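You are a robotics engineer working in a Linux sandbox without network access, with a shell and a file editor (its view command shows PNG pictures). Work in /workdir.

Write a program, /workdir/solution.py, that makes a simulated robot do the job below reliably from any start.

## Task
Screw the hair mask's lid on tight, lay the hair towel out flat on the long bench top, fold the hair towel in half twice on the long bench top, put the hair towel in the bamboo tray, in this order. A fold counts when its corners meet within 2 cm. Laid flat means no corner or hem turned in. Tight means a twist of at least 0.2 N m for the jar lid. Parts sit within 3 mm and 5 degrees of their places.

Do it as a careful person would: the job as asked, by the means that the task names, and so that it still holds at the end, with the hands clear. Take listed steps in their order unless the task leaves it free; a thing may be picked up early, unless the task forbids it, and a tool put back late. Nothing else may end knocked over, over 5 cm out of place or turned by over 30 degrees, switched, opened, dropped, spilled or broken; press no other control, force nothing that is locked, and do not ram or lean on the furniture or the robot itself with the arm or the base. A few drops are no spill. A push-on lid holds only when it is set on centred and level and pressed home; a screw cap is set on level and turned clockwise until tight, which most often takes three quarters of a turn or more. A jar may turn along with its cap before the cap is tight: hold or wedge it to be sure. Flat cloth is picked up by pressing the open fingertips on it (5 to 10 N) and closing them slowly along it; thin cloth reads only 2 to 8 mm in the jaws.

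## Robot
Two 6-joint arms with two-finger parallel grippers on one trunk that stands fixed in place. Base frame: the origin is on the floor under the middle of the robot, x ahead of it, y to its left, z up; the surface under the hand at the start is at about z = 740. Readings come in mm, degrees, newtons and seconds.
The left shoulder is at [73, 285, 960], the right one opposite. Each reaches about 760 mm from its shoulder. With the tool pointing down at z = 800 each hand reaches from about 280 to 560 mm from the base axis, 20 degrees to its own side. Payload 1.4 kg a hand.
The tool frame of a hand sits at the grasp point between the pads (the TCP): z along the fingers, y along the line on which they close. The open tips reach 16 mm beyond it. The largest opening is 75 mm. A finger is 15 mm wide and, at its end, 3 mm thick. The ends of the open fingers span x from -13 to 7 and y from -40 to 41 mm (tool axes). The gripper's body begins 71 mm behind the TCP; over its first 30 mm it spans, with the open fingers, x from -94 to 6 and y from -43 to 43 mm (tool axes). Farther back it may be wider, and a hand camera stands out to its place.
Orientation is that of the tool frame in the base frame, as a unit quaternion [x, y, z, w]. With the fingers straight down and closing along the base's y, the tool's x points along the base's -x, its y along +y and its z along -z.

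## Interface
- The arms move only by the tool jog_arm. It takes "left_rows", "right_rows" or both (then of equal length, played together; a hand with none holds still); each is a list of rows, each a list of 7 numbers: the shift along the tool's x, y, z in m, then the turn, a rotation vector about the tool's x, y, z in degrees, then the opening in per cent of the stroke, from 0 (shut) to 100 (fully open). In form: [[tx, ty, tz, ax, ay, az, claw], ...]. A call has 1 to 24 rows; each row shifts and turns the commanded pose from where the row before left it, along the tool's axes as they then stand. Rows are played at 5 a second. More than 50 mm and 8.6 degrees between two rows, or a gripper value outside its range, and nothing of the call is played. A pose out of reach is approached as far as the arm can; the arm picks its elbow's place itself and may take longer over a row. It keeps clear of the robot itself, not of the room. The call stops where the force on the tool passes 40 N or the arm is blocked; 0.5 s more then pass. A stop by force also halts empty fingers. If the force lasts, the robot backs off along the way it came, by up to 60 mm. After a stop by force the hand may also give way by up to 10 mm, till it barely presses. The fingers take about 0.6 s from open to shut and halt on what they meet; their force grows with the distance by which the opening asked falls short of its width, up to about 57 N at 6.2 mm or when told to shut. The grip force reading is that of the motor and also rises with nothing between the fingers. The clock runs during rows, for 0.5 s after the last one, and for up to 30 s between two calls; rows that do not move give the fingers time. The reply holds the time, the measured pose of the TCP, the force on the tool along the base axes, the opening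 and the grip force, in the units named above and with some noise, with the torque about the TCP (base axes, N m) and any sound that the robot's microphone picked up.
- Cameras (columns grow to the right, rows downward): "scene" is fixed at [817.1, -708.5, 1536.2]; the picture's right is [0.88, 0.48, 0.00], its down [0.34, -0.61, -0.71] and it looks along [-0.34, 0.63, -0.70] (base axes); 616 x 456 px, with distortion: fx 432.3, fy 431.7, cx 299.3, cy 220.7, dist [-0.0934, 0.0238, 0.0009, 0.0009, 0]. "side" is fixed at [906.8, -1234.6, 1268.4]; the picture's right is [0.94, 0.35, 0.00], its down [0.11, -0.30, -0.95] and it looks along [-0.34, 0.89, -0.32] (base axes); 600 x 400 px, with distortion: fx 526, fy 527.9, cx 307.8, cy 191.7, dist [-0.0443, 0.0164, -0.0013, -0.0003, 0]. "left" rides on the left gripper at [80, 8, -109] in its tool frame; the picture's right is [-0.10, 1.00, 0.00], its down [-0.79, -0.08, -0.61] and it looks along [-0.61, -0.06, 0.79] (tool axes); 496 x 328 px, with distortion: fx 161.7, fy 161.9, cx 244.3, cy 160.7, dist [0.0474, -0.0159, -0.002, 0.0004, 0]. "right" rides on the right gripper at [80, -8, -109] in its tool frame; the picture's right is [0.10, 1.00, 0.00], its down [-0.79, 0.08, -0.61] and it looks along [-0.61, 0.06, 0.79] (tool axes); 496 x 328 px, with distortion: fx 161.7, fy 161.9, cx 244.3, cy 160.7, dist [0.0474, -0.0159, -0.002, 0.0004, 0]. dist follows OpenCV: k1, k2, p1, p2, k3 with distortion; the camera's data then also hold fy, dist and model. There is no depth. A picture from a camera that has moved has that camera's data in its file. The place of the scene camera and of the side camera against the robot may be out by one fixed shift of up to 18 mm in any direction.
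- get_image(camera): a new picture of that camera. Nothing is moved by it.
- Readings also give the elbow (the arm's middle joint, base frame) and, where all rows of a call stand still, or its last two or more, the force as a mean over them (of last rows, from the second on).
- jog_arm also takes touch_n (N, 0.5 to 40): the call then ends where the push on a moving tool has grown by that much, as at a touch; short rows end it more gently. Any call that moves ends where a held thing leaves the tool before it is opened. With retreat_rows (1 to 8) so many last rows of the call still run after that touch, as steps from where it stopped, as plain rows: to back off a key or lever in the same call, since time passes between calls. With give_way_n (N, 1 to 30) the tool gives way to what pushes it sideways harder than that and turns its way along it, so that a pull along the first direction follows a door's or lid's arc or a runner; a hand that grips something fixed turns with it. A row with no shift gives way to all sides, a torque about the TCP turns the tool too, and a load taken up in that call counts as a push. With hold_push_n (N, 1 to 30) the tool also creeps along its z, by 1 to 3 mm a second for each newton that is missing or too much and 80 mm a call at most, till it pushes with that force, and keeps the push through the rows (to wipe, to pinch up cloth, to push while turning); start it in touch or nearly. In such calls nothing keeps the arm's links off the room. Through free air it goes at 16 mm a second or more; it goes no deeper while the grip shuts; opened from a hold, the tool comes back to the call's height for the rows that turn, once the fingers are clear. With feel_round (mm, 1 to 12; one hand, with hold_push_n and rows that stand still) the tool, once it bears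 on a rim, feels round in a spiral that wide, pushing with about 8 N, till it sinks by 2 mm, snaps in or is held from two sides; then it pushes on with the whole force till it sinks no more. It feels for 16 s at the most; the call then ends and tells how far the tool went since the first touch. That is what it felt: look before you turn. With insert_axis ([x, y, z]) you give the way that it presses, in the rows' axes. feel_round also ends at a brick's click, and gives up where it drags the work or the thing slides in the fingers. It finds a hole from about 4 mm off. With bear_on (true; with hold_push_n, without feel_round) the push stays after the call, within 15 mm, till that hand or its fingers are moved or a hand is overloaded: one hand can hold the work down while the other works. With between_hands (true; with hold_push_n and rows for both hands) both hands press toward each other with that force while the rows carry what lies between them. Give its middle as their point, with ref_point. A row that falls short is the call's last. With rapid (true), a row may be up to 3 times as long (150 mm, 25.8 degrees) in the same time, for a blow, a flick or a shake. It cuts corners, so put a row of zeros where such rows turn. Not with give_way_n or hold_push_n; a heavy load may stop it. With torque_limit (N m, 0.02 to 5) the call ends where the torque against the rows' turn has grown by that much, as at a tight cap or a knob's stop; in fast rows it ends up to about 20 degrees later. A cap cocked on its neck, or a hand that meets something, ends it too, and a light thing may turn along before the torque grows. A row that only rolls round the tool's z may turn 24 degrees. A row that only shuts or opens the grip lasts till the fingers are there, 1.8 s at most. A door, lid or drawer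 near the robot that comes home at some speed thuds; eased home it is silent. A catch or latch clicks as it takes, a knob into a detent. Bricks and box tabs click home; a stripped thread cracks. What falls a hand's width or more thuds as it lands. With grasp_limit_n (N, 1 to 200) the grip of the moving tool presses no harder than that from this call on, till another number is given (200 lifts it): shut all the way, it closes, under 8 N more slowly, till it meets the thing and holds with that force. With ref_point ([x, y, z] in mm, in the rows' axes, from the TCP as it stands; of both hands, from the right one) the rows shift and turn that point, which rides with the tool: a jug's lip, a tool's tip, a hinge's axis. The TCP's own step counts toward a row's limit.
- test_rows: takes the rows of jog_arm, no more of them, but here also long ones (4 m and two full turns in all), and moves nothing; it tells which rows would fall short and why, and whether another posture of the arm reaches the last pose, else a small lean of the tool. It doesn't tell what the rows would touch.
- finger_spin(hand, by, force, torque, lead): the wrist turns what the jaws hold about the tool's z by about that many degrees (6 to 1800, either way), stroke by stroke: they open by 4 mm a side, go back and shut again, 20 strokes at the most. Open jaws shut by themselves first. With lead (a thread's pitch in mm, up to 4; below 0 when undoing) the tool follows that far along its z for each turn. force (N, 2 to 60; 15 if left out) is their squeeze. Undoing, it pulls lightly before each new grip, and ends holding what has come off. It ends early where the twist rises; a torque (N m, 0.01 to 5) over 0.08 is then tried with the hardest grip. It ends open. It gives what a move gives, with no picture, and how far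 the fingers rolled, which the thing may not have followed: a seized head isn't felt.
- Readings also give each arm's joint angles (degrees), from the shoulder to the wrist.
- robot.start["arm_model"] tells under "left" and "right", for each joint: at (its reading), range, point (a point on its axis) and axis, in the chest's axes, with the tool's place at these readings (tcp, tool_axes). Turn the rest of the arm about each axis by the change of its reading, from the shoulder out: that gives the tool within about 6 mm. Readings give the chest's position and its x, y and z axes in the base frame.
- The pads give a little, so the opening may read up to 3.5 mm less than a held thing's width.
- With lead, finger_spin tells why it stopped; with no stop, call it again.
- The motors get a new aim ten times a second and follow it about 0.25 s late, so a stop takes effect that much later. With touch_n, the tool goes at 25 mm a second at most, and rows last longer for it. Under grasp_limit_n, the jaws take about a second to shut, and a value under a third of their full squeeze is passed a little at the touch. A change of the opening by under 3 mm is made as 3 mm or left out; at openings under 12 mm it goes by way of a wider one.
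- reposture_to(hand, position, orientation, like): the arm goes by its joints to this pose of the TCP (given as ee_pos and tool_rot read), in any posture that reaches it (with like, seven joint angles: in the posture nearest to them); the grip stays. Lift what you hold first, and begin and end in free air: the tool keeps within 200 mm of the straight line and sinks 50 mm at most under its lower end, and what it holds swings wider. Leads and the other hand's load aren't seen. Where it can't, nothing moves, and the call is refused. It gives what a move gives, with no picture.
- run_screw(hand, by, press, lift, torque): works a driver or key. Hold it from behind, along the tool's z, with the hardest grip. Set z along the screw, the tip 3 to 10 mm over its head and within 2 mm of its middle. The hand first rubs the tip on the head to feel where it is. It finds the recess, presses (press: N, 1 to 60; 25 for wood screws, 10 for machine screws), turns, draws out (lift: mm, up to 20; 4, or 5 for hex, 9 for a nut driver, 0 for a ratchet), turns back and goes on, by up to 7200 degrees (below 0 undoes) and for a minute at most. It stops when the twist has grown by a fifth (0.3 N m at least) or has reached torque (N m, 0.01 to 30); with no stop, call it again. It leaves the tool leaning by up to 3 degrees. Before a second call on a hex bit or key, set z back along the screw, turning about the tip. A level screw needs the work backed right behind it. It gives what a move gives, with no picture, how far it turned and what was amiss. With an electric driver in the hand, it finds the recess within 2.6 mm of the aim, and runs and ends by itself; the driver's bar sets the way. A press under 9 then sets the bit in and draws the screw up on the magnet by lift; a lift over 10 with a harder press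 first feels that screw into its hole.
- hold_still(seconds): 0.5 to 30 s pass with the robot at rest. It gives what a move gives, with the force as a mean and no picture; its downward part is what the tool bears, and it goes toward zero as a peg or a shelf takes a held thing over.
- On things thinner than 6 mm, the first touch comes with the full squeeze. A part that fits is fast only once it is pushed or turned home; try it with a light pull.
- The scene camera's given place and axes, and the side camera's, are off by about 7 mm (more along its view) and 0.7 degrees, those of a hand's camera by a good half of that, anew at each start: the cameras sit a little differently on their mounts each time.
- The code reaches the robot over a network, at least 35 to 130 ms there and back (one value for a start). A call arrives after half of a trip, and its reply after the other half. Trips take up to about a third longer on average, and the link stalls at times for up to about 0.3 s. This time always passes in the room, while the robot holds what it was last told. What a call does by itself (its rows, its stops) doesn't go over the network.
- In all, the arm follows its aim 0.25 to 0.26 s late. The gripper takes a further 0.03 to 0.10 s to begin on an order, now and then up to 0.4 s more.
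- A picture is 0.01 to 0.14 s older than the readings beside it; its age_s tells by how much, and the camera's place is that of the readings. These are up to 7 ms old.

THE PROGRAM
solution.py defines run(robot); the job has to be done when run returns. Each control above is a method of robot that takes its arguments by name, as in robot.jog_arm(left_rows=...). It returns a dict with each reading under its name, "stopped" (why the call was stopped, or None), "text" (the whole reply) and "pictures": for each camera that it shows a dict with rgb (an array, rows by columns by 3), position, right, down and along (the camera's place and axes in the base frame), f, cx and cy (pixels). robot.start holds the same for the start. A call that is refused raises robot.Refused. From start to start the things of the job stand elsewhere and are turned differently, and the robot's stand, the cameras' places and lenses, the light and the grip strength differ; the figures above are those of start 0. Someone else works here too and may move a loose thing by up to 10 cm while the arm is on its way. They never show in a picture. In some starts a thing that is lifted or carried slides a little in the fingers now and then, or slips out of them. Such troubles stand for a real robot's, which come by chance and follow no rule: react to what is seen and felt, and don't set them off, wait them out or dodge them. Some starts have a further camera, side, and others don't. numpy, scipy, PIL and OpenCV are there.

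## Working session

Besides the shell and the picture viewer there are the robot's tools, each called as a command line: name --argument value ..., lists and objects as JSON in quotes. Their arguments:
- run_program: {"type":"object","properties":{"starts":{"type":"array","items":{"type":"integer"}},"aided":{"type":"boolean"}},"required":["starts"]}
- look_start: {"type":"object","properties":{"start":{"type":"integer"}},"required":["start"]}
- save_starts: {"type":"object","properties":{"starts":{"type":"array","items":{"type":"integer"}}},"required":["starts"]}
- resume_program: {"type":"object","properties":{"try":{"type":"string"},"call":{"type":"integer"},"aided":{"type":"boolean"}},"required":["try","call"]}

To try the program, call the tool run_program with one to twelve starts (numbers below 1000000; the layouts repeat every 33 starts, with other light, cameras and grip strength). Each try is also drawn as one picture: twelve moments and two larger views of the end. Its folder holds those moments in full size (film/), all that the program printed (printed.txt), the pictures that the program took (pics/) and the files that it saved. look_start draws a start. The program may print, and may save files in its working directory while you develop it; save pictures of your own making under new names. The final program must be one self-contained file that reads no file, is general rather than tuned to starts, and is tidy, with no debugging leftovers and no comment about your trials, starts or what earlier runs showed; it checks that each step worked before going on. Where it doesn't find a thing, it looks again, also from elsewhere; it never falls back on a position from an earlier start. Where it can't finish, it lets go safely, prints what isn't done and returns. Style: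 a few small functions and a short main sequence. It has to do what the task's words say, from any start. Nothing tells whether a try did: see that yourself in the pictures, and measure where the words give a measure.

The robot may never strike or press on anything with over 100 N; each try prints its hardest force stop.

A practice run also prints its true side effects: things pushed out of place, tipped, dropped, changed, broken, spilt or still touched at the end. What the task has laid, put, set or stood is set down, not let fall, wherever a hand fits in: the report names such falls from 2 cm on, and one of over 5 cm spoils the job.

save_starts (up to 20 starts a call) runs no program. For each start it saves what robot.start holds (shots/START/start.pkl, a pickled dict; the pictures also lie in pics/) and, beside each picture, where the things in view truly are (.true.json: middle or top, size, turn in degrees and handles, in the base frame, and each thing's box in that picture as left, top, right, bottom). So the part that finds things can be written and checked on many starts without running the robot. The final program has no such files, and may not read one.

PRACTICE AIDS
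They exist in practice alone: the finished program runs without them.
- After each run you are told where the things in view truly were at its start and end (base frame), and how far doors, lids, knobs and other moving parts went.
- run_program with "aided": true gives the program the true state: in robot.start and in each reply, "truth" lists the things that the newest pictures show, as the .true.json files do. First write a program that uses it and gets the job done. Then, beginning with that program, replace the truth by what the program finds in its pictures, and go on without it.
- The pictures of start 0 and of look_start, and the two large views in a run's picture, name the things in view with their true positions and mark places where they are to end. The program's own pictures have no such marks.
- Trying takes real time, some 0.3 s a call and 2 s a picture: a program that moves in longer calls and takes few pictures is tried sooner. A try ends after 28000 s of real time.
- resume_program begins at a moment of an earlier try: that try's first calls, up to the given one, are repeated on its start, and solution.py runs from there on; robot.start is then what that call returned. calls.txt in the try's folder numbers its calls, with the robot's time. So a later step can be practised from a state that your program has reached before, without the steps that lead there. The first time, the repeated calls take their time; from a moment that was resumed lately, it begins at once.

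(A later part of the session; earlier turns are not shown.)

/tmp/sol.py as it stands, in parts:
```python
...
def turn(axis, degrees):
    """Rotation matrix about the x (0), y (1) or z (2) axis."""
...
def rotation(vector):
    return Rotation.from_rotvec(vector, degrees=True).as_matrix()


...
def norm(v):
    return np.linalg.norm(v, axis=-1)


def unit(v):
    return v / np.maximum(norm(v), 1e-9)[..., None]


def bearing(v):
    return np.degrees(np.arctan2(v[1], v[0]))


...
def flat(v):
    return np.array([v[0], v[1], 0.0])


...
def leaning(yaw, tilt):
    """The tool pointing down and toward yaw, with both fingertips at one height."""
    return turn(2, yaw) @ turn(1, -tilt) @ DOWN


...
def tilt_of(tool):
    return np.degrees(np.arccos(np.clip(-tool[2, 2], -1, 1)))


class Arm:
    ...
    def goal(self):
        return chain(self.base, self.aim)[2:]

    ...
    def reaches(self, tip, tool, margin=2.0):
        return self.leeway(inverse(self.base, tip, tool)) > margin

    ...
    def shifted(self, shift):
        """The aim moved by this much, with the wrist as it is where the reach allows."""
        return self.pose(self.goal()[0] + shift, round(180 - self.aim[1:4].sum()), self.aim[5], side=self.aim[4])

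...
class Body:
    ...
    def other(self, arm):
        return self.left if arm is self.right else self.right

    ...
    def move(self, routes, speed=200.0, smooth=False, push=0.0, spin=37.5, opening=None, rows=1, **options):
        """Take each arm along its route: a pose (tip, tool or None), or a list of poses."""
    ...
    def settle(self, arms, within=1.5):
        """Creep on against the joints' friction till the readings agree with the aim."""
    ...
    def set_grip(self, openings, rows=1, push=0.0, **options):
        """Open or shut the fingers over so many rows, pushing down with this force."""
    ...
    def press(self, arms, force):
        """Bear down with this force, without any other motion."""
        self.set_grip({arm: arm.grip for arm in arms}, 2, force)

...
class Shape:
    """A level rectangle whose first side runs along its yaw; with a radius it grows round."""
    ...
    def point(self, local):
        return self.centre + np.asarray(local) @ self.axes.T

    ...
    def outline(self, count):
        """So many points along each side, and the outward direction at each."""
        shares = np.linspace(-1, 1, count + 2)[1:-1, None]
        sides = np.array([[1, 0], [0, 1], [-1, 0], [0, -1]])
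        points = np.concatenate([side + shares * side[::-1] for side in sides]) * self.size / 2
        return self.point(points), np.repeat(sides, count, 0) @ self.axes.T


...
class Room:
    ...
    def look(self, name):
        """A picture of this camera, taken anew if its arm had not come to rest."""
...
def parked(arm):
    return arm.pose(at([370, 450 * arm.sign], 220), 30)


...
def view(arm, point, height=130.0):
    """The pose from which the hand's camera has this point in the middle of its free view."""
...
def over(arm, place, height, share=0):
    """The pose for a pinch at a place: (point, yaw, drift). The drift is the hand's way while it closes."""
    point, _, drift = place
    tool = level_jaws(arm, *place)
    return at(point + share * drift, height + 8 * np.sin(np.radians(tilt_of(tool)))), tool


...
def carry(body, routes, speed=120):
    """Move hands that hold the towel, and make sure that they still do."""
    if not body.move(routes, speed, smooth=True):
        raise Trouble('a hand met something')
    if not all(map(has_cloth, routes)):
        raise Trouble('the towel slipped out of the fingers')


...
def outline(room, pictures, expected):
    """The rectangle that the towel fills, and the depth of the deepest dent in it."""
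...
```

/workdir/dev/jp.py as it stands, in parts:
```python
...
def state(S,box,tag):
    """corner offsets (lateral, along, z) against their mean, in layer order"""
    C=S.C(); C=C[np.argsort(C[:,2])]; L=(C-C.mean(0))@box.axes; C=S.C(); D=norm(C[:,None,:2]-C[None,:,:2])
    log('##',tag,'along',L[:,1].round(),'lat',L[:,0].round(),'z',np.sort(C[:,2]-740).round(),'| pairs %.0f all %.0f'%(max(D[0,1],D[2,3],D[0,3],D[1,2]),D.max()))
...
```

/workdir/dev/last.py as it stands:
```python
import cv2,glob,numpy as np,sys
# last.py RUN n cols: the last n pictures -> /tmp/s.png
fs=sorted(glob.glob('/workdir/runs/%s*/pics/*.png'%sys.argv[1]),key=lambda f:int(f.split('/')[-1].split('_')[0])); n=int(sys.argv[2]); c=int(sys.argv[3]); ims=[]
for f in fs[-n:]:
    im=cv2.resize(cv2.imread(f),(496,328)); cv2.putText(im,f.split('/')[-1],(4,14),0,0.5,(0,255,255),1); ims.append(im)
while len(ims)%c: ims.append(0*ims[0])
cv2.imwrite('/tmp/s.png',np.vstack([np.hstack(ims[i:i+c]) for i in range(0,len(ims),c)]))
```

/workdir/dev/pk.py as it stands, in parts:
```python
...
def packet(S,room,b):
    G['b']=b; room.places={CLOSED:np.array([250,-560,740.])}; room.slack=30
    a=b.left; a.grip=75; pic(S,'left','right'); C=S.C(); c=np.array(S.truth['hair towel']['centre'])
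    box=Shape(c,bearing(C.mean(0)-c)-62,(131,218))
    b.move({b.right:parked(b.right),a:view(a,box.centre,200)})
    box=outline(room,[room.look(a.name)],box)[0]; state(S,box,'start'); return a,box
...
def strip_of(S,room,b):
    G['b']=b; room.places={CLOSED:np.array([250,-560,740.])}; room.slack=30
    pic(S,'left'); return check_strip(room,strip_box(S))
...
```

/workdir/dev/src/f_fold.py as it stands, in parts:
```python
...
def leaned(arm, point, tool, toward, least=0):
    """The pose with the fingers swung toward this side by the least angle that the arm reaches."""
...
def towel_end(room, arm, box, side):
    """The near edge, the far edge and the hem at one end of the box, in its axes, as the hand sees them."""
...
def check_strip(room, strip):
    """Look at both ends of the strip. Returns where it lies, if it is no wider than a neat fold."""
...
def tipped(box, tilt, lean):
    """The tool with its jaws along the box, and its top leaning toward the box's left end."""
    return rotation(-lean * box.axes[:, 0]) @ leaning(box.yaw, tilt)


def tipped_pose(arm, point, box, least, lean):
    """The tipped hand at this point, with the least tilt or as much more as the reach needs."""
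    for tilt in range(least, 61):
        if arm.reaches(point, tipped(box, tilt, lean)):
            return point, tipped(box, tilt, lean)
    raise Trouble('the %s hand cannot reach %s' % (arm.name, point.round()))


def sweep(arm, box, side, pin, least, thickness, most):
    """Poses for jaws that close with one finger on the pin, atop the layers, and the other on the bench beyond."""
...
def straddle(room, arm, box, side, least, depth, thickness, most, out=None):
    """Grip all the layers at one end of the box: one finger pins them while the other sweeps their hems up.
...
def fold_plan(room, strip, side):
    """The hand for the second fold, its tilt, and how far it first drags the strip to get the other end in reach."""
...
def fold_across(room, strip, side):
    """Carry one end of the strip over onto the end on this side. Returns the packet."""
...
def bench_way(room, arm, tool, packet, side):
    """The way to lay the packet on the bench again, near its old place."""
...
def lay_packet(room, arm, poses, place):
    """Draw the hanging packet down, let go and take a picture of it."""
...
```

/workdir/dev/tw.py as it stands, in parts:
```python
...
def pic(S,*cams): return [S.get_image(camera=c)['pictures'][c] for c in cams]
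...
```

View /tmp/s.png

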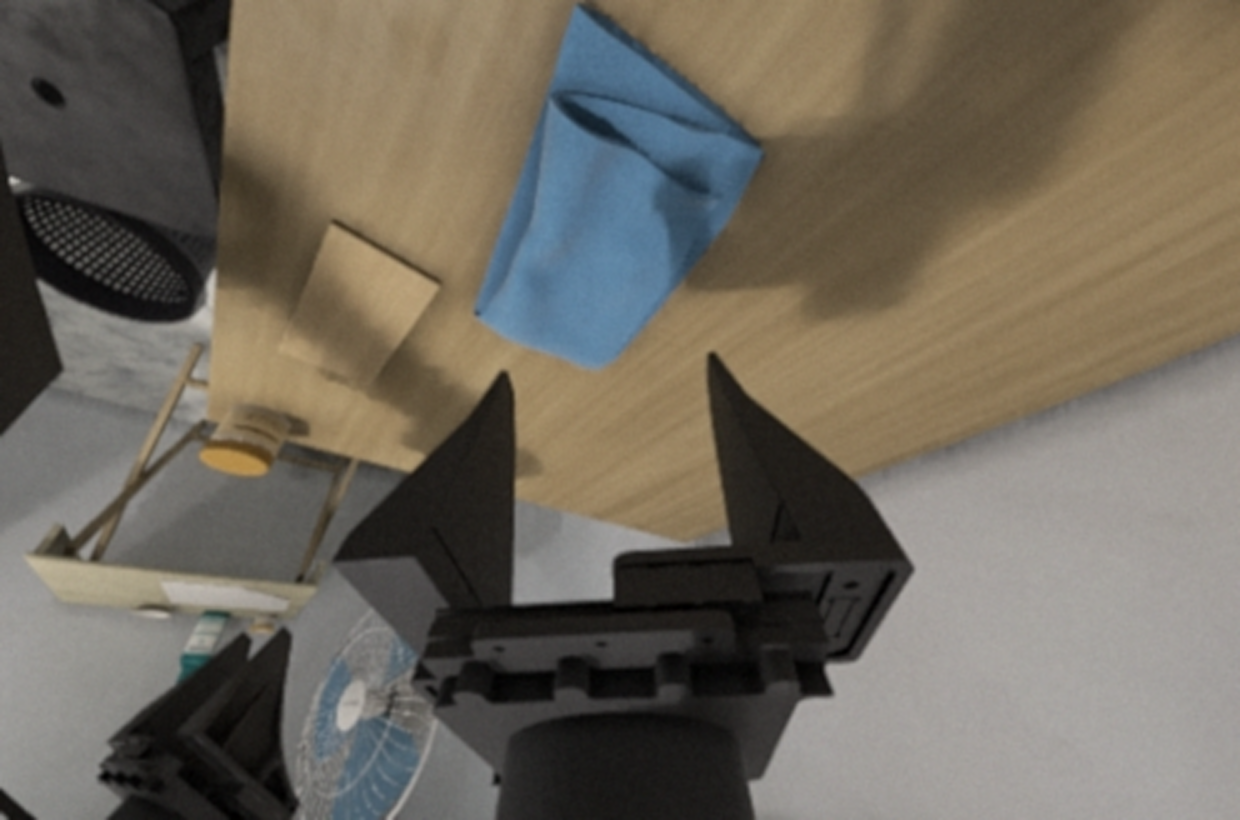

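```bash
cd /workdir; cat >> dev/pk.py <<'EOF'
def shear(room,arm,box,out=80,extra=30,most=30,high=235,tag='',pull=0):
    """straddle, hang, lay with more lean"""
    b=room.body; o=box.axes[:,1]
    straddle(room,arm,box,1,0,62,10,most,out)
    start,tool=arm.goal(); tw_=unit(flat(start-arm.base)); R=rotation(-extra*box.axes[:,0])
    log('  lean at grip %.0f'%np.degrees(np.arcsin(-tool[:,2]@o)),'gap',arm.gap,'from hem',(start-box.centre)@o-box.size[1]/2)
    def way(*st): return {arm:[leaned(arm,at(start+x*o,h),rotation(-e*extra*box.axes[:,0])@tool,tw_) for x,h,e in st]}
    if high>200:
        carry(b,way((-2,30,0),(-16,120,0),(-36,235,.5)))
        carry(b,way((pull-180,235,.5),(pull-180,187,.5),(pull-125,160,1),(pull-55,95,1),(pull-15,40,1),(pull,24,1)),100)
    else:
        carry(b,way((-2,30,0),(-10,high,.5),(pull-20,max(high/2,30),1),(pull,24,1)),100)
    b.settle([arm]); LOC(box,'over'); pic(S_[0],arm.name)
    p,t=arm.goal()
    b.move({arm:(p+6*UP+5*o,t)},60,opening=36,rows=6)
    b.move({arm:leaned(arm,arm.goal()[0]-70*t[:,2],t,tw_)},speed=80)
    place=Shape(box.centre+(pull+5)*o,box.yaw,(131,218))
    b.move({arm:[arm.shifted(50*UP),view(arm,place.centre,200)]},speed=120)
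    nb=outline(room,[room.look(arm.name)],place)[0]; state(G['S'],nb,tag); log('  box',nb.size,(nb.centre-box.centre)@box.axes,nb.yaw-box.yaw); return nb
class _S:
    def __getitem__(s,i): return G['S']
S_=_S()
EOF
cat > solution.py <<'EOF'
import sys; sys.path.insert(0,'/workdir/dev')
from pk import *
@guard
def run(S,room,b):
    a,box=packet(S,room,b)
    for i in range(2):
        box=shear(room,a,box,80,30,tag='lean+30 #%d'%i)
EOF
```

```text
(no output)
```

resume_program --try "runs/078_start48" --call 332 --aided true

```text
start 48: the program ran to its end; ended at 613 s after 61 calls; force stops 0; side effects: none; picture: runs/088_start48/film.png
truly, at the start (base frame, mm): hair mask jar middle [346.0, -396.0, 773.0], turned 82.0 degrees; jar lid middle [397.0, -480.0, 747.0], turned -69.0 degrees; hair towel middle [619.0, -405.0, 760.0], its own corners [[562.0, -298.0, 743.0], [685.0, -320.0, 743.0], [686.0, -334.0, 762.0], [594.0, -508.0, 743.0]], 28% lying open; long bench top top [635.0, 135.0, 740.0], turned -90.0 degrees; towel basket top [464.0, 283.0, 745.0], turned -72.0 degrees; jar board middle [326.0, -295.0, 744.0], turned -94.0 degrees; bamboo tray middle [464.0, 283.0, 755.0], turned -72.0 degrees
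truly, at the end (base frame, mm): hair mask jar middle [279.0, -525.0, 768.0], turned 163.0 degrees; jar lid middle [279.0, -525.0, 792.0], turned -159.0 degrees; hair towel middle [465.0, -112.0, 755.0], its own corners [[488.0, -1.0, 743.0], [483.0, -55.0, 743.0], [475.0, -7.0, 775.0], [484.0, 3.0, 746.0]], 26% lying open; long bench top top [635.0, 135.0, 740.0], turned -90.0 degrees; towel basket top [464.0, 283.0, 745.0], turned -72.0 degrees; jar board middle [326.0, -295.0, 744.0], turned -94.0 degrees; bamboo tray middle [464.0, 283.0, 755.0], turned -72.0 degrees
```

```bash
cd /workdir; grep -v sway runs/088_start48/log.txt | cut -c1-190; python dev/last.py 088 9 3
```

```text
## start along [  8.   6.   8. -22.] lat [ 3.  6.  0. -9.] z [ 3.  9. 15. 23.] | pairs 33 all 33
  end left -82 57 hem 142
    touch [16] (58,144,9) (55,146,3) (40,114,30) (53,146,15) top 36.0 tips [ -3. 117.   9.  75.]
    down [17] (58,144,9) (55,146,3) (37,114,32) (53,146,15) top 36.0 tips [ -3. 118.   4.  75.]
   STOP 20 stopped in row 6 (left hand): the held thing left the tool; the commanded pose i
    straddled [23] (48,114,10) (42,114,3) (29,106,41) (46,115,21) top 46.0 tips [-5. 90.  9. 12.]
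  lean at grip 30 gap 11.8 from hem -44.45679688842772
    over [30] (50,109,10) (34,87,3) (29,118,40) (47,115,19) top 47.0 tips [-2. 87. 20. 11.]
## lean+30 #0 along [-21.   6.  13.   1.] lat [-14.  12.   9.  -7.] z [ 2.  4.  8. 38.] | pairs 38 all 41
  box [151.1 239.8] [-2.  10.7] 7.982294082641602
  end left -71 83 hem 113
    touch [43] (70,110,6) (43,83,2) (49,103,40) (66,116,9) top 40.0 tips [ 9. 89.  9. 75.]
    down [44] (68,110,6) (43,83,2) (48,103,41) (65,115,10) top 41.0 tips [ 9. 90.  4. 75.]
    straddled [49] (66,80,8) (36,69,5) (50,90,55) (61,87,12) top 56.0 tips [ 8. 62.  6. 13.]
  lean at grip 30 gap 12.9 from hem -62.67114154318153
    over [56] (64,72,10) (35,63,16) (48,107,54) (60,81,14) top 56.0 tips [11. 59. 21. 12.]
## lean+30 #1 along [ 11. -38.  16.  10.] lat [ 10. -14.   8.  -4.] z [ 3.  3.  6. 35.] | pairs 54 all 58
  box [153.8 231. ] [2.7 1.5] 2.4298934936523438
```

View /tmp/s.png

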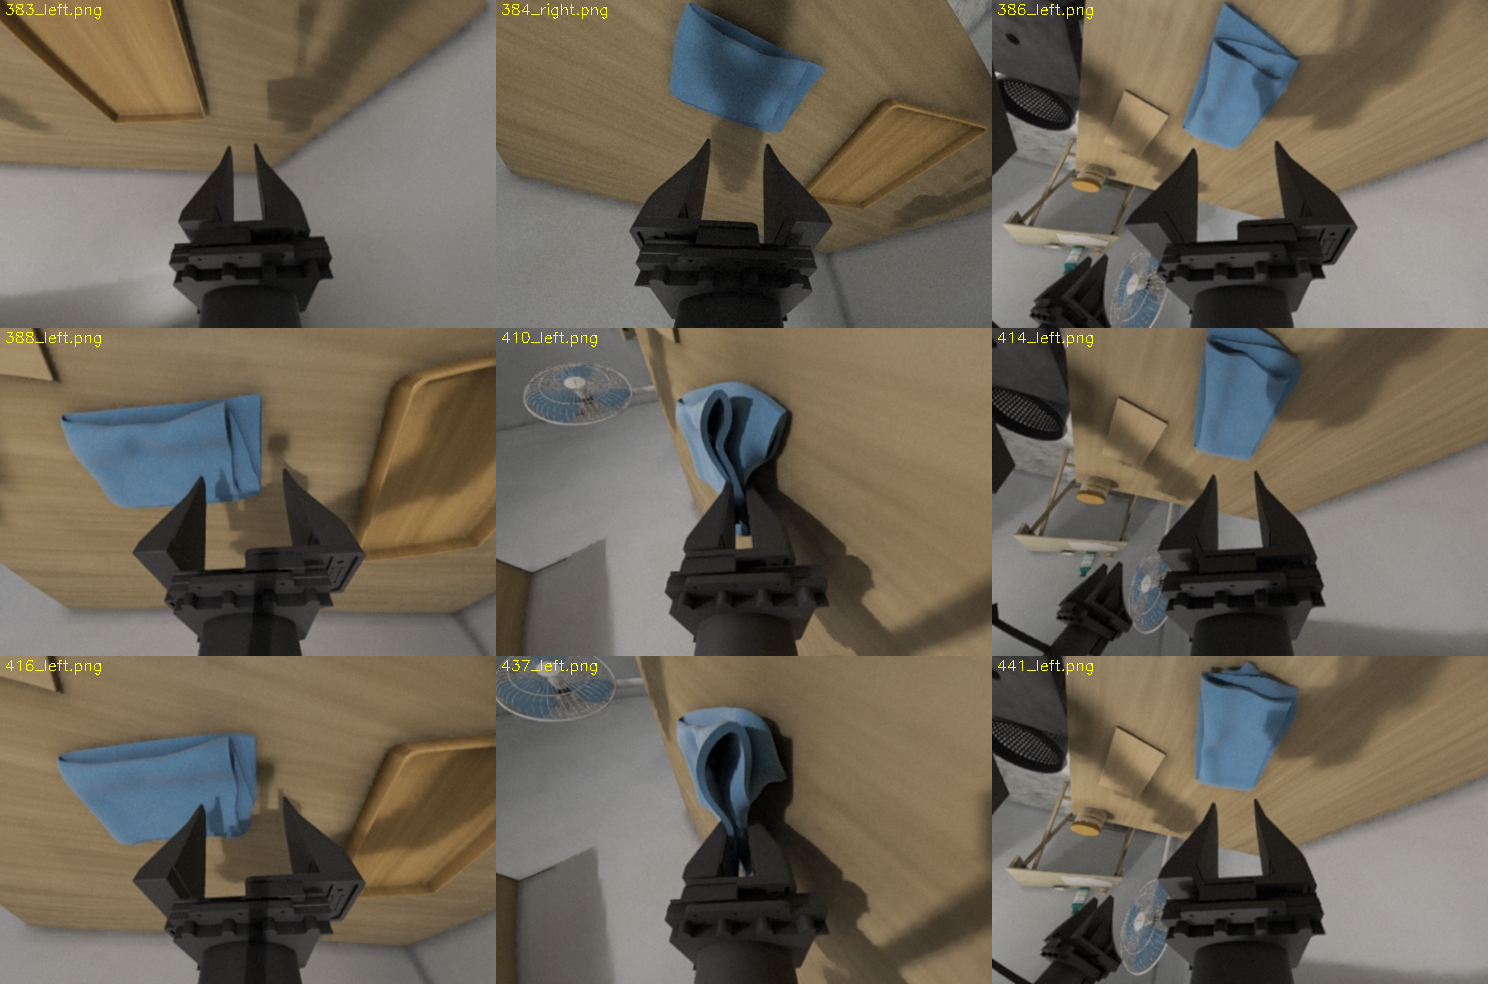

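```bash
cd /workdir; cat >> dev/pk.py <<'EOF'
def slide(room,arm,strip,side,way=12,push=4,inx=22,iny=30,grip=0):
    b=room.body; o=side*strip.axes[:,1]
    b.move({arm:view(arm,strip.point([30,side*(LENGTH/2-30)]),110)})
    near,far,hem=towel_end(room,arm,strip,side); log('  ends %.0f %.0f %.0f'%(near,far,hem))
    p=strip.point([far-inx,hem-side*iny]); place=(p,strip.yaw,way*o)
    arm.grip=grip
    b.move({arm:[over(arm,place,45),over(arm,place,20)]},speed=130); b.settle([arm],2.0)
    b.move({arm:over(arm,place,10)},speed=25); b.press([arm],push); LOC(strip,'pressed')
    b.move({arm:over(arm,place,10,1)},speed=15,push=push); b.press([arm],push); LOC(strip,'slid')
    b.move({arm:arm.shifted(60*UP)},speed=100); LOC(strip,'left')
EOF
cat > solution.py <<'EOF'
import sys; sys.path.insert(0,'/workdir/dev')
from pk import *
@guard
def run(S,room,b):
    strip=strip_of(S,room,b)
    slide(room,b.left,strip,1,14)
    strip=check_strip(room,strip)
    box=fold_across(room,strip,1); state(S,box,'fold2')
EOF
```

```text
(no output)
```

resume_program --try "runs/051_start13" --call 133 --aided true

```text
start 13: the program ran to its end; ended at 255 s after 51 calls; force stops 0; side effects: none; picture: runs/089_start13/film.png
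truly, at the start (base frame, mm): hair mask jar middle [363.0, -487.0, 768.0], turned 156.0 degrees; jar lid middle [368.0, -353.0, 753.0], turned -7.0 degrees; hair towel middle [632.0, -355.0, 760.0], its own corners [[559.0, -262.0, 743.0], [686.0, -261.0, 743.0], [757.0, -326.0, 752.0], [597.0, -461.0, 750.0]], 28% lying open; long bench top top [635.0, 135.0, 740.0], turned -90.0 degrees; towel basket top [472.0, 290.0, 745.0], turned -104.0 degrees; jar board middle [343.0, -277.0, 744.0], turned -111.0 degrees; bamboo tray middle [472.0, 290.0, 755.0], turned -104.0 degrees
truly, at the end (base frame, mm): hair mask jar middle [363.0, -487.0, 768.0], turned 156.0 degrees; jar lid middle [368.0, -354.0, 753.0], turned -7.0 degrees; hair towel middle [479.0, -78.0, 752.0], its own corners [[508.0, 47.0, 743.0], [516.0, 41.0, 747.0], [511.0, 43.0, 755.0], [514.0, 12.0, 765.0]], 27% lying open; long bench top top [635.0, 135.0, 740.0], turned -90.0 degrees; towel basket top [472.0, 290.0, 745.0], turned -104.0 degrees; bamboo tray middle [472.0, 290.0, 755.0], turned -104.0 degrees; jar board middle [343.0, -277.0, 744.0], turned -111.0 degrees
```

```bash
cd /workdir; grep -v sway runs/089_start13/log.txt | cut -c1-190; python dev/last.py 089 9 3
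```

```text
  strip end left -77 58 hem 212 width 134
  strip end right -65 66 hem -222 width 131
    the first fold [8] (58,219,3) (66,214,6) (60,-218,13) (64,-215,5) top 23.0 tips [  8. 182. 145.  22.] [   8. -190.  147.   22.]
    PAIRS 01 9 23 6 | 03 433 12 432 | all 436 open 0.51
  ends -68 66 219
    pressed [16] (66,222,3) (72,217,9) (59,-214,13) (64,-211,5) top 24.0 tips [ 42. 190.   3.   0.] [   9. -185.  147.   22.]
    slid [18] (67,229,3) (72,223,9) (59,-213,14) (65,-210,5) top 23.0 tips [ 43. 199.   5.   0.] [   9. -185.  147.   22.]
    left [19] (66,228,3) (72,223,6) (59,-213,14) (65,-209,5) top 23.0 tips [ 42. 204.  65.   0.] [   9. -185.  147.   22.]
  strip end left -70 65 hem 222 width 135
  strip end right -64 67 hem -216 width 131
    the first fold [22] (66,228,3) (72,223,6) (59,-213,14) (65,-209,5) top 23.0 tips [  4. 183. 143.   0.] [   9. -189.  142.   22.]
    PAIRS 01 8 23 7 | 03 437 12 436 | all 441 open 0.51
  end right -64 71 hem -217
    touch [31] (67,224,3) (73,220,6) (58,-216,14) (64,-212,6) top 23.0 tips [ 19. 604. 224.   0.] [  19. -206.    6.   60.]
    down [32] (67,224,3) (73,220,6) (58,-216,14) (64,-212,6) top 23.0 tips [ 19. 604. 224.   0.] [  18. -206.    5.   60.]
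   STOP 35 stopped in row 5 (right hand): the held thing left the tool; the commanded pose 
    straddled [38] (70,206,3) (75,200,7) (58,-199,23) (48,-211,10) top 42.0 tips [ 19. 604. 224.   0.] [  21. -183.    7.    4.]
  plan right tilt 12 drag 40 inside 50
  dest -55 77 hem 216
    up [40] (69,216,3) (75,209,7) (59,36,150) (46,7,137) top 156.0 tips [ 19. 644. 224.   0.] [ 18.  36. 131.   4.]
  dest -56 77 hem 217
    up [42] (69,216,3) (75,209,7) (70,109,110) (55,78,99) top 115.0 tips [ 19. 644. 224.   0.] [ 27. 106.  91.   4.]
    over [47] (68,218,3) (74,211,7) (68,176,43) (47,153,44) top 47.0 tips [ 19. 644. 224.   0.] [ 28. 174.  22.   4.]
CHECK after the second fold [144.3 236. ] dent 16 at [ 1.1 -1.1] -0.8
    after the second fold [51] (55,112,3) (62,104,7) (57,107,15) (53,77,25) top 38.0 tips [  8. 536. 224.   0.] [-19.  -6. 195.  50.]
    PAIRS 01 10 23 31 | 03 36 12 5 | all 36 open 0.27
## fold2 along [ 12.   4.   7. -24.] lat [-2.  5.  0. -3.] z [ 3.  7. 15. 25.] | pairs 36 all 36
```

View /tmp/s.png

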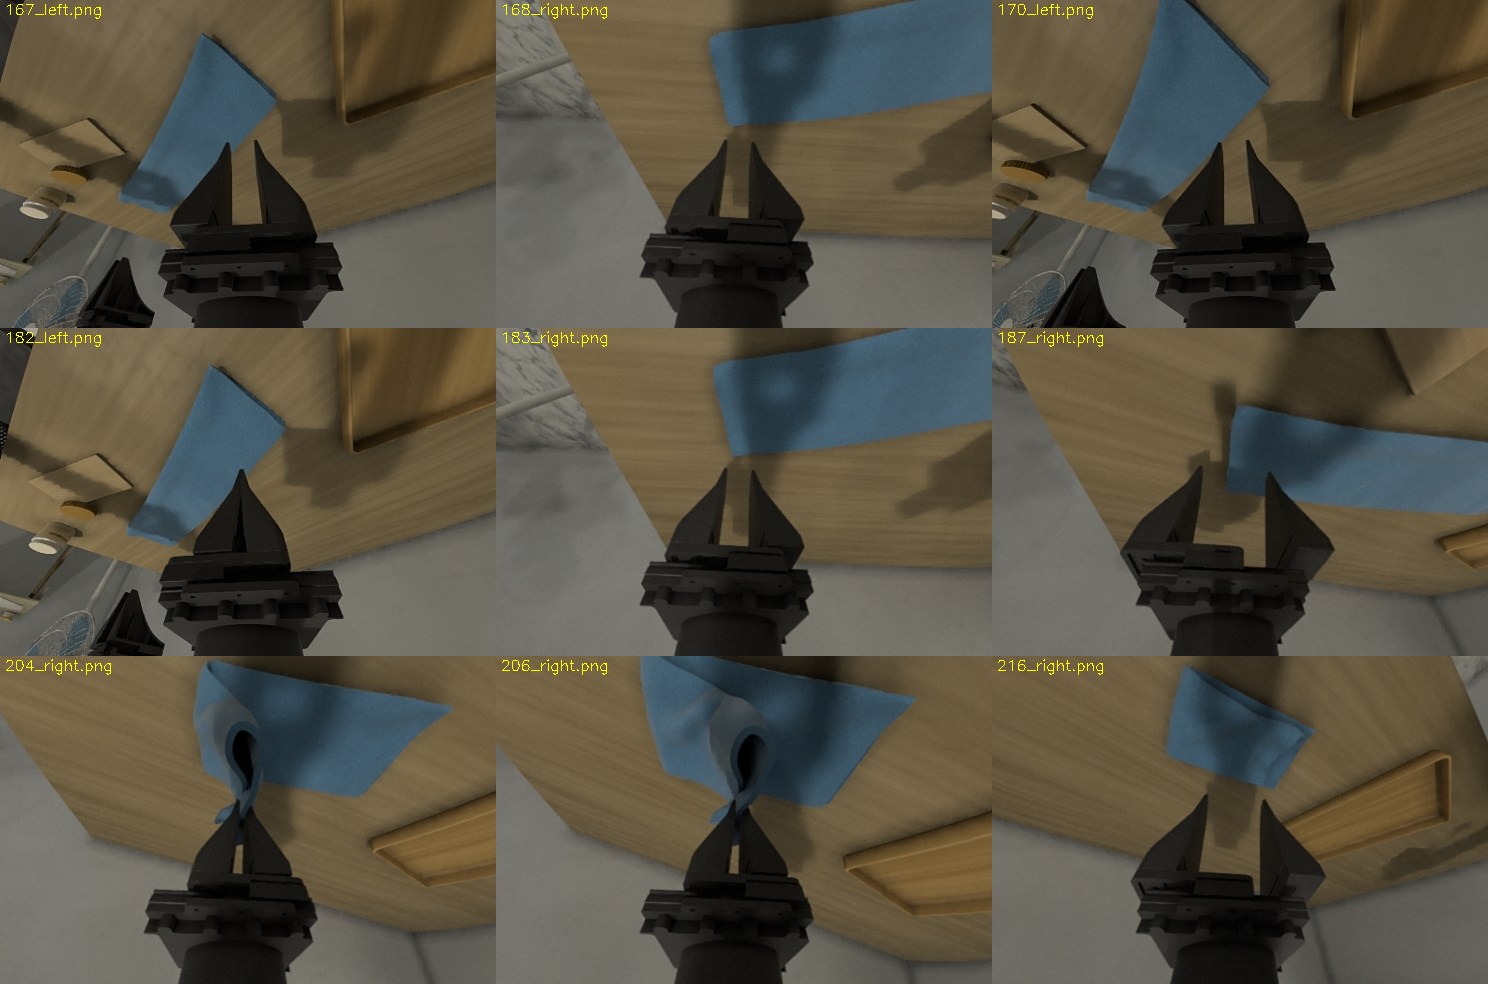

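```bash
cd /workdir; cat >> dev/pk.py <<'EOF'
def straddle2(room,arm,box,out,back,depth=62,thickness=10,loose=24):
    """like straddle, but the jaws shut with this lean"""
    body,o=room.body,box.axes[:,1]; side=1
    end=box.point([out-WIDTH/4,box.size[1]/2]); arm.grip=75
    for _ in range(4):
        tilt=sweep(arm,box,1,end-depth*o,0,thickness,30)[1]
        body.move({arm:arm.pose(at(end-10*o-35*box.axes[:,0],75),tilt,yaw=box.yaw)})
        near,far,hem=towel_end(room,arm,box,1); last,end=end,box.point([near+out if out>0 else far+out,hem])
        log('  end %.0f %.0f hem %.0f'%(near,far,hem))
        if norm(end-last)<25: break
    pin=end-depth*o; poses,tilt=sweep(arm,box,1,pin,0,thickness,30)
    body.move({arm:poses[:2]},speed=120); body.settle([arm],2.0); body.move({arm:poses[2]},speed=25); body.press([arm],6)
    for pose,opening in zip(poses[3:],(50,32)): body.move({arm:pose},push=6,opening=opening,rows=4)
    def P_(gap,lean):
        for t in range(tilt,60):
            tool=tipped(box,t,lean); p=at(pin,thickness+8*np.sin(np.radians(t)))+gap/2*tool[:,1]
            if arm.reaches(p,tool): return p,tool
    body.move({arm:P_(loose,back)},push=4,opening=loose,rows=5); LOC(box,'leaned'); pic(G['S'],arm.name)
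    body.move({arm:P_(14,back)},push=4,opening=16,rows=3)
    body.set_grip({arm:0},3,4); LOC(box,'straddled'); pic(G['S'],arm.name)
    return tipped(box,tilt,30)
def even2(room,arm,box,out,back,tag='',**k):
    o=box.axes[:,1]; tool=straddle2(room,arm,box,out,back,**k); start,t0=arm.goal(); tw_=unit(flat(start-arm.base))
    carry(room.body,{arm:[leaned(arm,at(start-x*o,h),t,tw_) for x,h,t in ((2,40,t0),(16,120,leaning(box.yaw,tilt_of(t0)*0)),(36,235,tool))]})
    LOC(box,'up')
    poses,place=bench_way(room,arm,turn(2,-bearing(o))@tool,box,1)
    nb=outline(room,[lay_packet(room,arm,poses,place)],place)[0]
    state(G['S'],nb,tag); log('  box',nb.size,(nb.centre-place.centre)@place.axes,'%.1f'%(nb.yaw-place.yaw)); return nb
EOF
cat > solution.py <<'EOF'
import sys; sys.path.insert(0,'/workdir/dev')
from pk import *
@guard
def run(S,room,b):
    a,box=packet(S,room,b)
    for i in range(2):
        box=even2(room,a,box,85,-25,tag='back-25 #%d'%i)
EOF
```

```text
(no output)
```

resume_program --try "runs/078_start48" --call 332 --aided true

```text
start 48: the program ran to its end; ended at 609 s after 57 calls; force stops 0; side effects: none; picture: runs/090_start48/film.png
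truly, at the start (base frame, mm): hair mask jar middle [346.0, -396.0, 773.0], turned 82.0 degrees; jar lid middle [397.0, -480.0, 747.0], turned -69.0 degrees; hair towel middle [619.0, -405.0, 760.0], its own corners [[562.0, -298.0, 743.0], [685.0, -320.0, 743.0], [686.0, -334.0, 762.0], [594.0, -508.0, 743.0]], 28% lying open; long bench top top [635.0, 135.0, 740.0], turned -90.0 degrees; towel basket top [464.0, 283.0, 745.0], turned -72.0 degrees; jar board middle [326.0, -295.0, 744.0], turned -94.0 degrees; bamboo tray middle [464.0, 283.0, 755.0], turned -72.0 degrees
truly, at the end (base frame, mm): hair mask jar middle [279.0, -525.0, 768.0], turned 163.0 degrees; jar lid middle [279.0, -525.0, 792.0], turned -159.0 degrees; hair towel middle [360.0, -58.0, 754.0], its own corners [[406.0, 43.0, 743.0], [402.0, 29.0, 743.0], [393.0, 39.0, 768.0], [402.0, 48.0, 744.0]], 26% lying open; long bench top top [635.0, 135.0, 740.0], turned -90.0 degrees; towel basket top [464.0, 283.0, 745.0], turned -72.0 degrees; jar board middle [326.0, -295.0, 744.0], turned -94.0 degrees; bamboo tray middle [464.0, 283.0, 755.0], turned -72.0 degrees
```

```bash
cd /workdir; grep -v sway runs/090_start48/log.txt | cut -c1-190; python dev/last.py 090 9 3
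```

```text
## start along [  8.   6.   8. -22.] lat [ 3.  6.  0. -9.] z [ 3.  9. 15. 23.] | pairs 33 all 33
  end -82 59 hem 142
   STOP 20 stopped in row 5 (left hand): the held thing left the tool; the commanded pose i
    leaned [21] (33,104,58) (29,116,53) (25,78,40) (25,90,64) top 64.0 tips [-2. 91. 21. 22.]
    straddled [24] (36,105,44) (29,115,45) (25,77,38) (27,75,64) top 64.0 tips [-1. 89. 18.  8.]
    up [26] (37,74,205) (32,85,204) (39,53,226) (54,72,237) top 254.0 tips [  2.  56. 226.   8.]
    over [32] (34,74,7) (27,85,10) (36,52,23) (53,70,34) top 56.0 tips [ 2. 53. 22.  8.]
## back-25 #0 along [  9.   4.   9. -22.] lat [-0.  5.  3. -7.] z [ 3.  7. 11. 20.] | pairs 33 all 33
  box [153.1 233.6] [-28.1 -22.7] -1.8
  end -67 77 hem 111
    leaned [45] (62,68,48) (54,89,34) (48,43,51) (58,66,55) top 65.0 tips [14. 60. 19. 22.]
    straddled [48] (63,57,46) (53,80,31) (47,39,52) (59,55,52) top 63.0 tips [16. 54. 17. 12.]
    up [50] (64,46,215) (47,49,197) (55,40,239) (62,50,225) top 257.0 tips [ 16.  26. 219.  11.]
    over [53] (46,76,17) (31,81,3) (37,71,43) (46,80,27) top 61.0 tips [-0. 55. 20. 11.]
## back-25 #1 along [  2. -11.   8.   1.] lat [ 6. -1.  3. -8.] z [ 3.  3.  4. 28.] | pairs 15 all 19
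  box [153.3 222.2] [-20.   -9.8] 5.7
```

View /tmp/s.png

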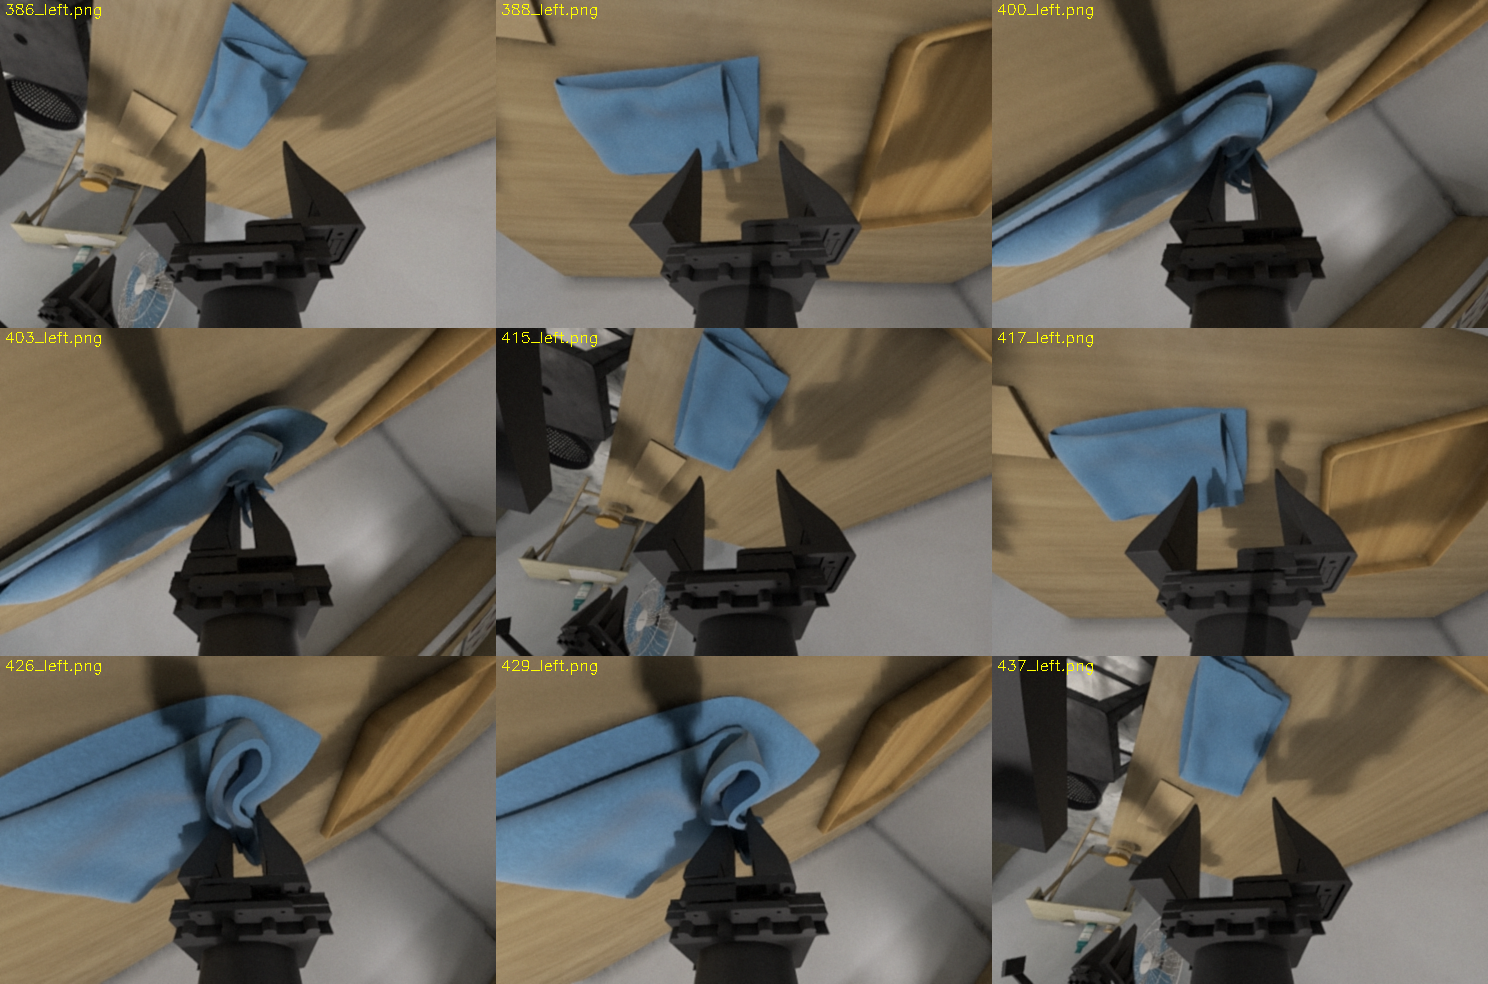

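```bash
cd /workdir; cat >> dev/pk.py <<'EOF'
def fold2(room,strip,side=1,lean0=15,lean1=50,depth=42,thick=5,gd=52,flap=43,low=22,tag='fold2',pics=True):
    body,along=room.body,side*strip.axes[:,1]; dv.GRIP_DEPTH=gd
    arm,tilt,drag=fold_plan(room,strip,side)
    body.move({body.other(arm):parked(body.other(arm))})
    tilt,inside=straddle(room,arm,strip,-side,tilt,depth,thick,lean0); log('  plan',arm.name,tilt,drag,'inside %.0f'%inside)
    if pics: pic(G['S'],arm.name)
    strip=Shape(strip.centre-drag*along,strip.yaw,strip.size)
    def route(goal,*stops): return {arm:[tipped_pose(arm,at(goal-short*along,h),strip,tilt,side*l) for short,h,l in stops]}
    goal=arm.goal()[0]+(2*(LENGTH/2-flap)-drag)*along
    carry(body,route(goal,(360-drag,25,-lean0),(364,45,-10),(316,95,0),(190,150,lean1/3),(140,135,lean1/2)))
    for stops in [(70,95,lean1*.8)],[(18,45,lean1),(0,low,lean1)]:
        near,far,hem=towel_end(room,arm,strip,side); log('  dest %.0f %.0f hem %.0f'%(near,far,hem)); LOC(strip,'up')
        goal=strip.point([far-inside+3,hem-side*flap]); carry(body,route(goal,*stops),90)
    body.settle([arm]); LOC(strip,'over'); log('tilt %.0f'%tilt_of(arm.tool))
    if pics: pic(G['S'],arm.name)
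    p,t=arm.goal()
    body.move({arm:(p+4*UP,t)},60,opening=26,rows=4)
    body.move({arm:tipped_pose(arm,p+4*UP-60*t[:,2],strip,tilt,side*lean1)},speed=80)
    expected=Shape(strip.point([far-WIDTH/4,hem-side*LENGTH/4]),strip.yaw,(WIDTH/2,LENGTH/2))
    body.move({arm:[arm.shifted(40*UP),view(arm,expected.centre,200)]})
    box=outline(room,[room.look(arm.name)],expected)[0]; state(G['S'],box,tag); log('  box',box.size); return box
EOF
cat > solution.py <<'EOF'
import sys; sys.path.insert(0,'/workdir/dev')
from pk import *
@guard
def run(S,room,b):
    strip=strip_of(S,room,b)
    fold2(room,strip,lean0=30,lean1=50)
EOF
```

```text
(no output)
```

resume_program --try "runs/051_start13" --call 133 --aided true

```text
start 13: the program ran to its end; ended at 233 s after 36 calls; force stops 0; side effects: none; picture: runs/091_start13/film.png
truly, at the start (base frame, mm): hair mask jar middle [363.0, -487.0, 768.0], turned 156.0 degrees; jar lid middle [368.0, -353.0, 753.0], turned -7.0 degrees; hair towel middle [632.0, -355.0, 760.0], its own corners [[559.0, -262.0, 743.0], [686.0, -261.0, 743.0], [757.0, -326.0, 752.0], [597.0, -461.0, 750.0]], 28% lying open; long bench top top [635.0, 135.0, 740.0], turned -90.0 degrees; towel basket top [472.0, 290.0, 745.0], turned -104.0 degrees; jar board middle [343.0, -277.0, 744.0], turned -111.0 degrees; bamboo tray middle [472.0, 290.0, 755.0], turned -104.0 degrees
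truly, at the end (base frame, mm): hair mask jar middle [363.0, -487.0, 768.0], turned 156.0 degrees; jar lid middle [368.0, -354.0, 753.0], turned -7.0 degrees; hair towel middle [478.0, -66.0, 753.0], its own corners [[499.0, 63.0, 743.0], [507.0, 58.0, 747.0], [511.0, 46.0, 755.0], [529.0, 26.0, 761.0]], 28% lying open; long bench top top [635.0, 135.0, 740.0], turned -90.0 degrees; towel basket top [472.0, 290.0, 745.0], turned -104.0 degrees; bamboo tray middle [472.0, 290.0, 755.0], turned -104.0 degrees; jar board middle [343.0, -277.0, 744.0], turned -111.0 degrees
```

```bash
cd /workdir; grep -v sway runs/091_start13/log.txt | cut -c1-190; python dev/last.py 091 6 3
```

```text
  strip end left -76 58 hem 212 width 134
  strip end right -65 66 hem -222 width 131
    the first fold [8] (58,219,3) (66,214,6) (60,-218,13) (64,-215,5) top 23.0 tips [  8. 182. 145.  22.] [  10. -190.  145.   22.]
    PAIRS 01 9 23 6 | 03 433 12 432 | all 436 open 0.51
  end right -64 71 hem -216
    touch [15] (66,222,3) (73,218,6) (58,-214,14) (64,-211,5) top 23.0 tips [  19. -204.    6.   60.]
    down [16] (66,222,3) (73,218,6) (58,-214,14) (64,-211,5) top 23.0 tips [  18. -205.    5.   60.]
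    straddled [21] (69,204,3) (75,197,6) (54,-212,27) (64,-205,16) top 32.0 tips [  22. -193.    6.    5.]
  plan right 12 40 inside 49
  dest -56 77 hem 219
    up [24] (68,219,3) (74,211,6) (59,52,149) (64,33,140) top 159.0 tips [ 21.  39. 129.   5.]
  dest -57 77 hem 219
    up [26] (68,219,3) (74,211,6) (68,133,103) (76,113,98) top 112.0 tips [ 31. 112.  87.   5.]
    over [31] (73,231,3) (80,224,6) (68,204,51) (70,182,57) top 59.0 tips [ 37. 182.  29.   5.]
tilt 57
## fold2 along [ 17.  10.  -2. -25.] lat [-9. -2. -1. 12.] z [ 3.  7. 15. 21.] | pairs 48 all 48
  box [160.6 235.3]
```

View /tmp/s.png

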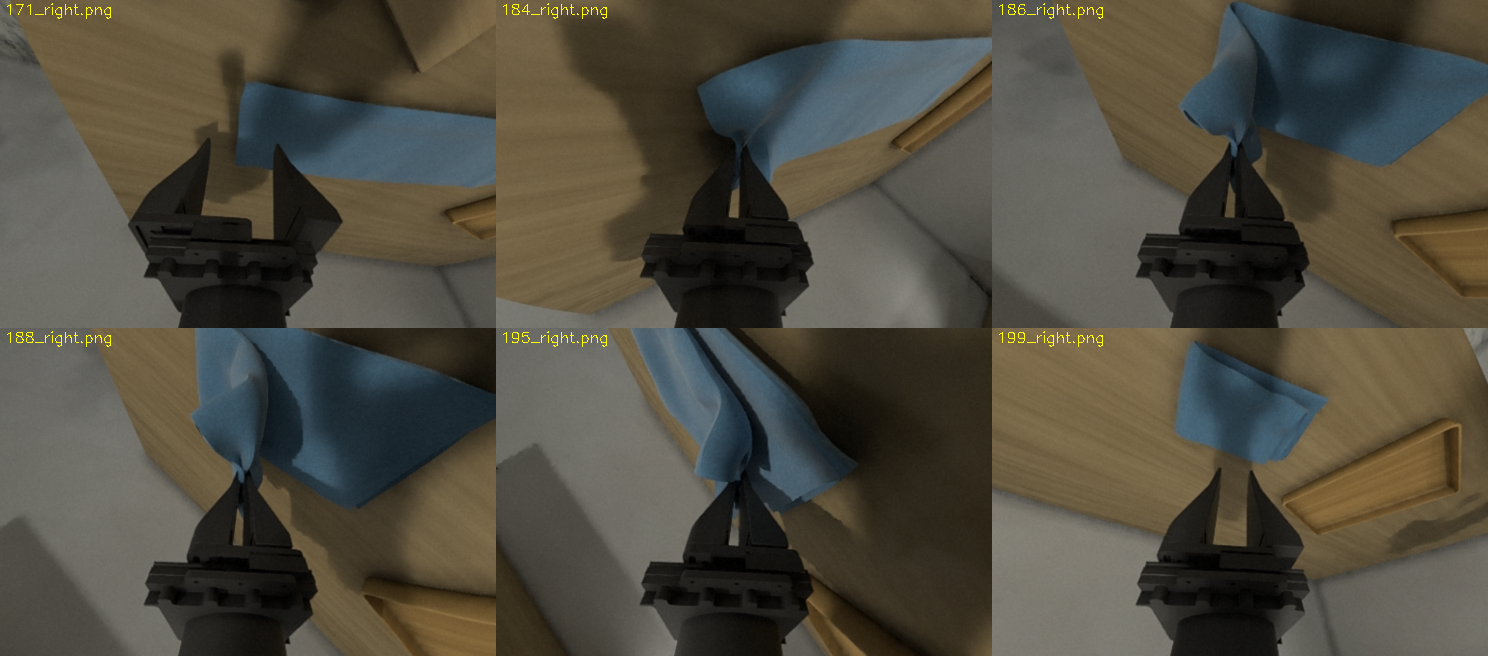

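```bash
cd /workdir; grep -l midfold runs/*/solution.py; for f in $(grep -l midfold runs/*/solution.py); do d=$(dirname $f); echo == $d; tail -6 $f; grep -v sway $d/log.txt | cut -c1-170 | head -24; done
```

```text
runs/084_start13/solution.py
runs/085_start13/solution.py
== runs/084_start13
import sys; sys.path.insert(0,'/workdir/dev')
from pk import *
@guard
def run(S,room,b):
    box=midfold(S,room,strip_of(S,room,b)); state(S,box,'midfold')
  strip end left -77 58 hem 212 width 134
  strip end right -65 66 hem -222 width 131
    the first fold [8] (58,219,3) (66,214,6) (60,-218,13) (64,-215,5) top 23.0 tips [  8. 182. 145.  22.] [   8. -190.  147.   22.]
    PAIRS 01 9 23 6 | 03 433 12 432 | all 436 open 0.51
strip [ 483.8 -146.6  740. ] 12.814512726347232
    before [9] (66,222,3) (73,218,6) (59,-214,13) (64,-211,5) top 23.0 tips [ 15. 187. 145.  22.]
pinch [('left', 7.2, 41)]
    pinched [14] (64,201,3) (70,196,6) (55,-205,14) (61,-202,6) top 33.0 tips [-1. -5. 11.  7.]
    up [15] (68,-137,5) (77,-126,19) (97,-157,39) (71,-153,9) top 234.0 tips [   4. -136.  226.    6.]
lean [-47.  -10.3   0.9]
    touched [18] (63,-119,3) (79,-72,6) (87,-103,13) (65,-126,8) top 177.0 tips [  1. -31. 166.   6.]
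    over [24] (51,-58,3) (73,-14,6) (76,-45,13) (51,-64,8) top 39.0 tips [  1. 148.  25.   6.]
box [152.9 263.9] [ -0.5 -22.1] 1.466581824739194
    laid [28] (49,-92,3) (72,-49,6) (74,-80,13) (49,-99,8) top 35.0 tips [-31.  78. 200.  30.]
## midfold along [-12.  31. -19.  -0.] lat [-12.  11. -12.  13.] z [ 3.  6.  8. 13.] | pairs 49 all 55
== runs/085_start13
import sys; sys.path.insert(0,'/workdir/dev')
from pk import *
@guard
def run(S,room,b):
    box=midfold(S,room,strip_of(S,room,b)); state(S,box,'midfold')
  strip end left -76 58 hem 212 width 134
  strip end right -65 66 hem -222 width 131
    the first fold [8] (58,219,3) (66,214,6) (60,-218,13) (64,-215,5) top 23.0 tips [  8. 182. 145.  22.] [  10. -190.  145.   22.]
    PAIRS 01 9 23 6 | 03 433 12 432 | all 436 open 0.51
strip [ 483.8 -146.6  740. ] 12.814512726347232
    before [9] (66,222,3) (73,218,6) (59,-214,13) (64,-211,5) top 23.0 tips [ 15. 187. 145.  22.]
pinch [('left', 8.8, 41)]
    pinched [15] (65,197,3) (70,192,6) (55,-211,14) (61,-208,6) top 32.0 tips [ 0. -6. 11.  9.]
    up [17] (56,-174,30) (60,-166,42) (93,-192,63) (78,-185,37) top 257.0 tips [   4. -169.  255.    7.]
lean [-61.  -13.5   0.7]
    touched [20] (49,-113,3) (53,-91,3) (81,-98,10) (67,-115,5) top 182.0 tips [ -1. -39. 177.   7.]
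    over [26] (31,-60,3) (40,-39,3) (60,-56,16) (46,-67,10) top 39.0 tips [  1. 149.  23.   7.]
box [161.2 259.3] [-10.7 -24. ] -3.7242360082075834
    laid [30] (47,-88,3) (56,-67,3) (77,-83,15) (63,-95,10) top 31.0 tips [-29.  76. 200.  30.]
## midfold along [ -5.  16. -12.   0.] lat [-14.  -5.   2.  17.] z [ 3.  3. 10. 15.] | pairs 27 all 31
```

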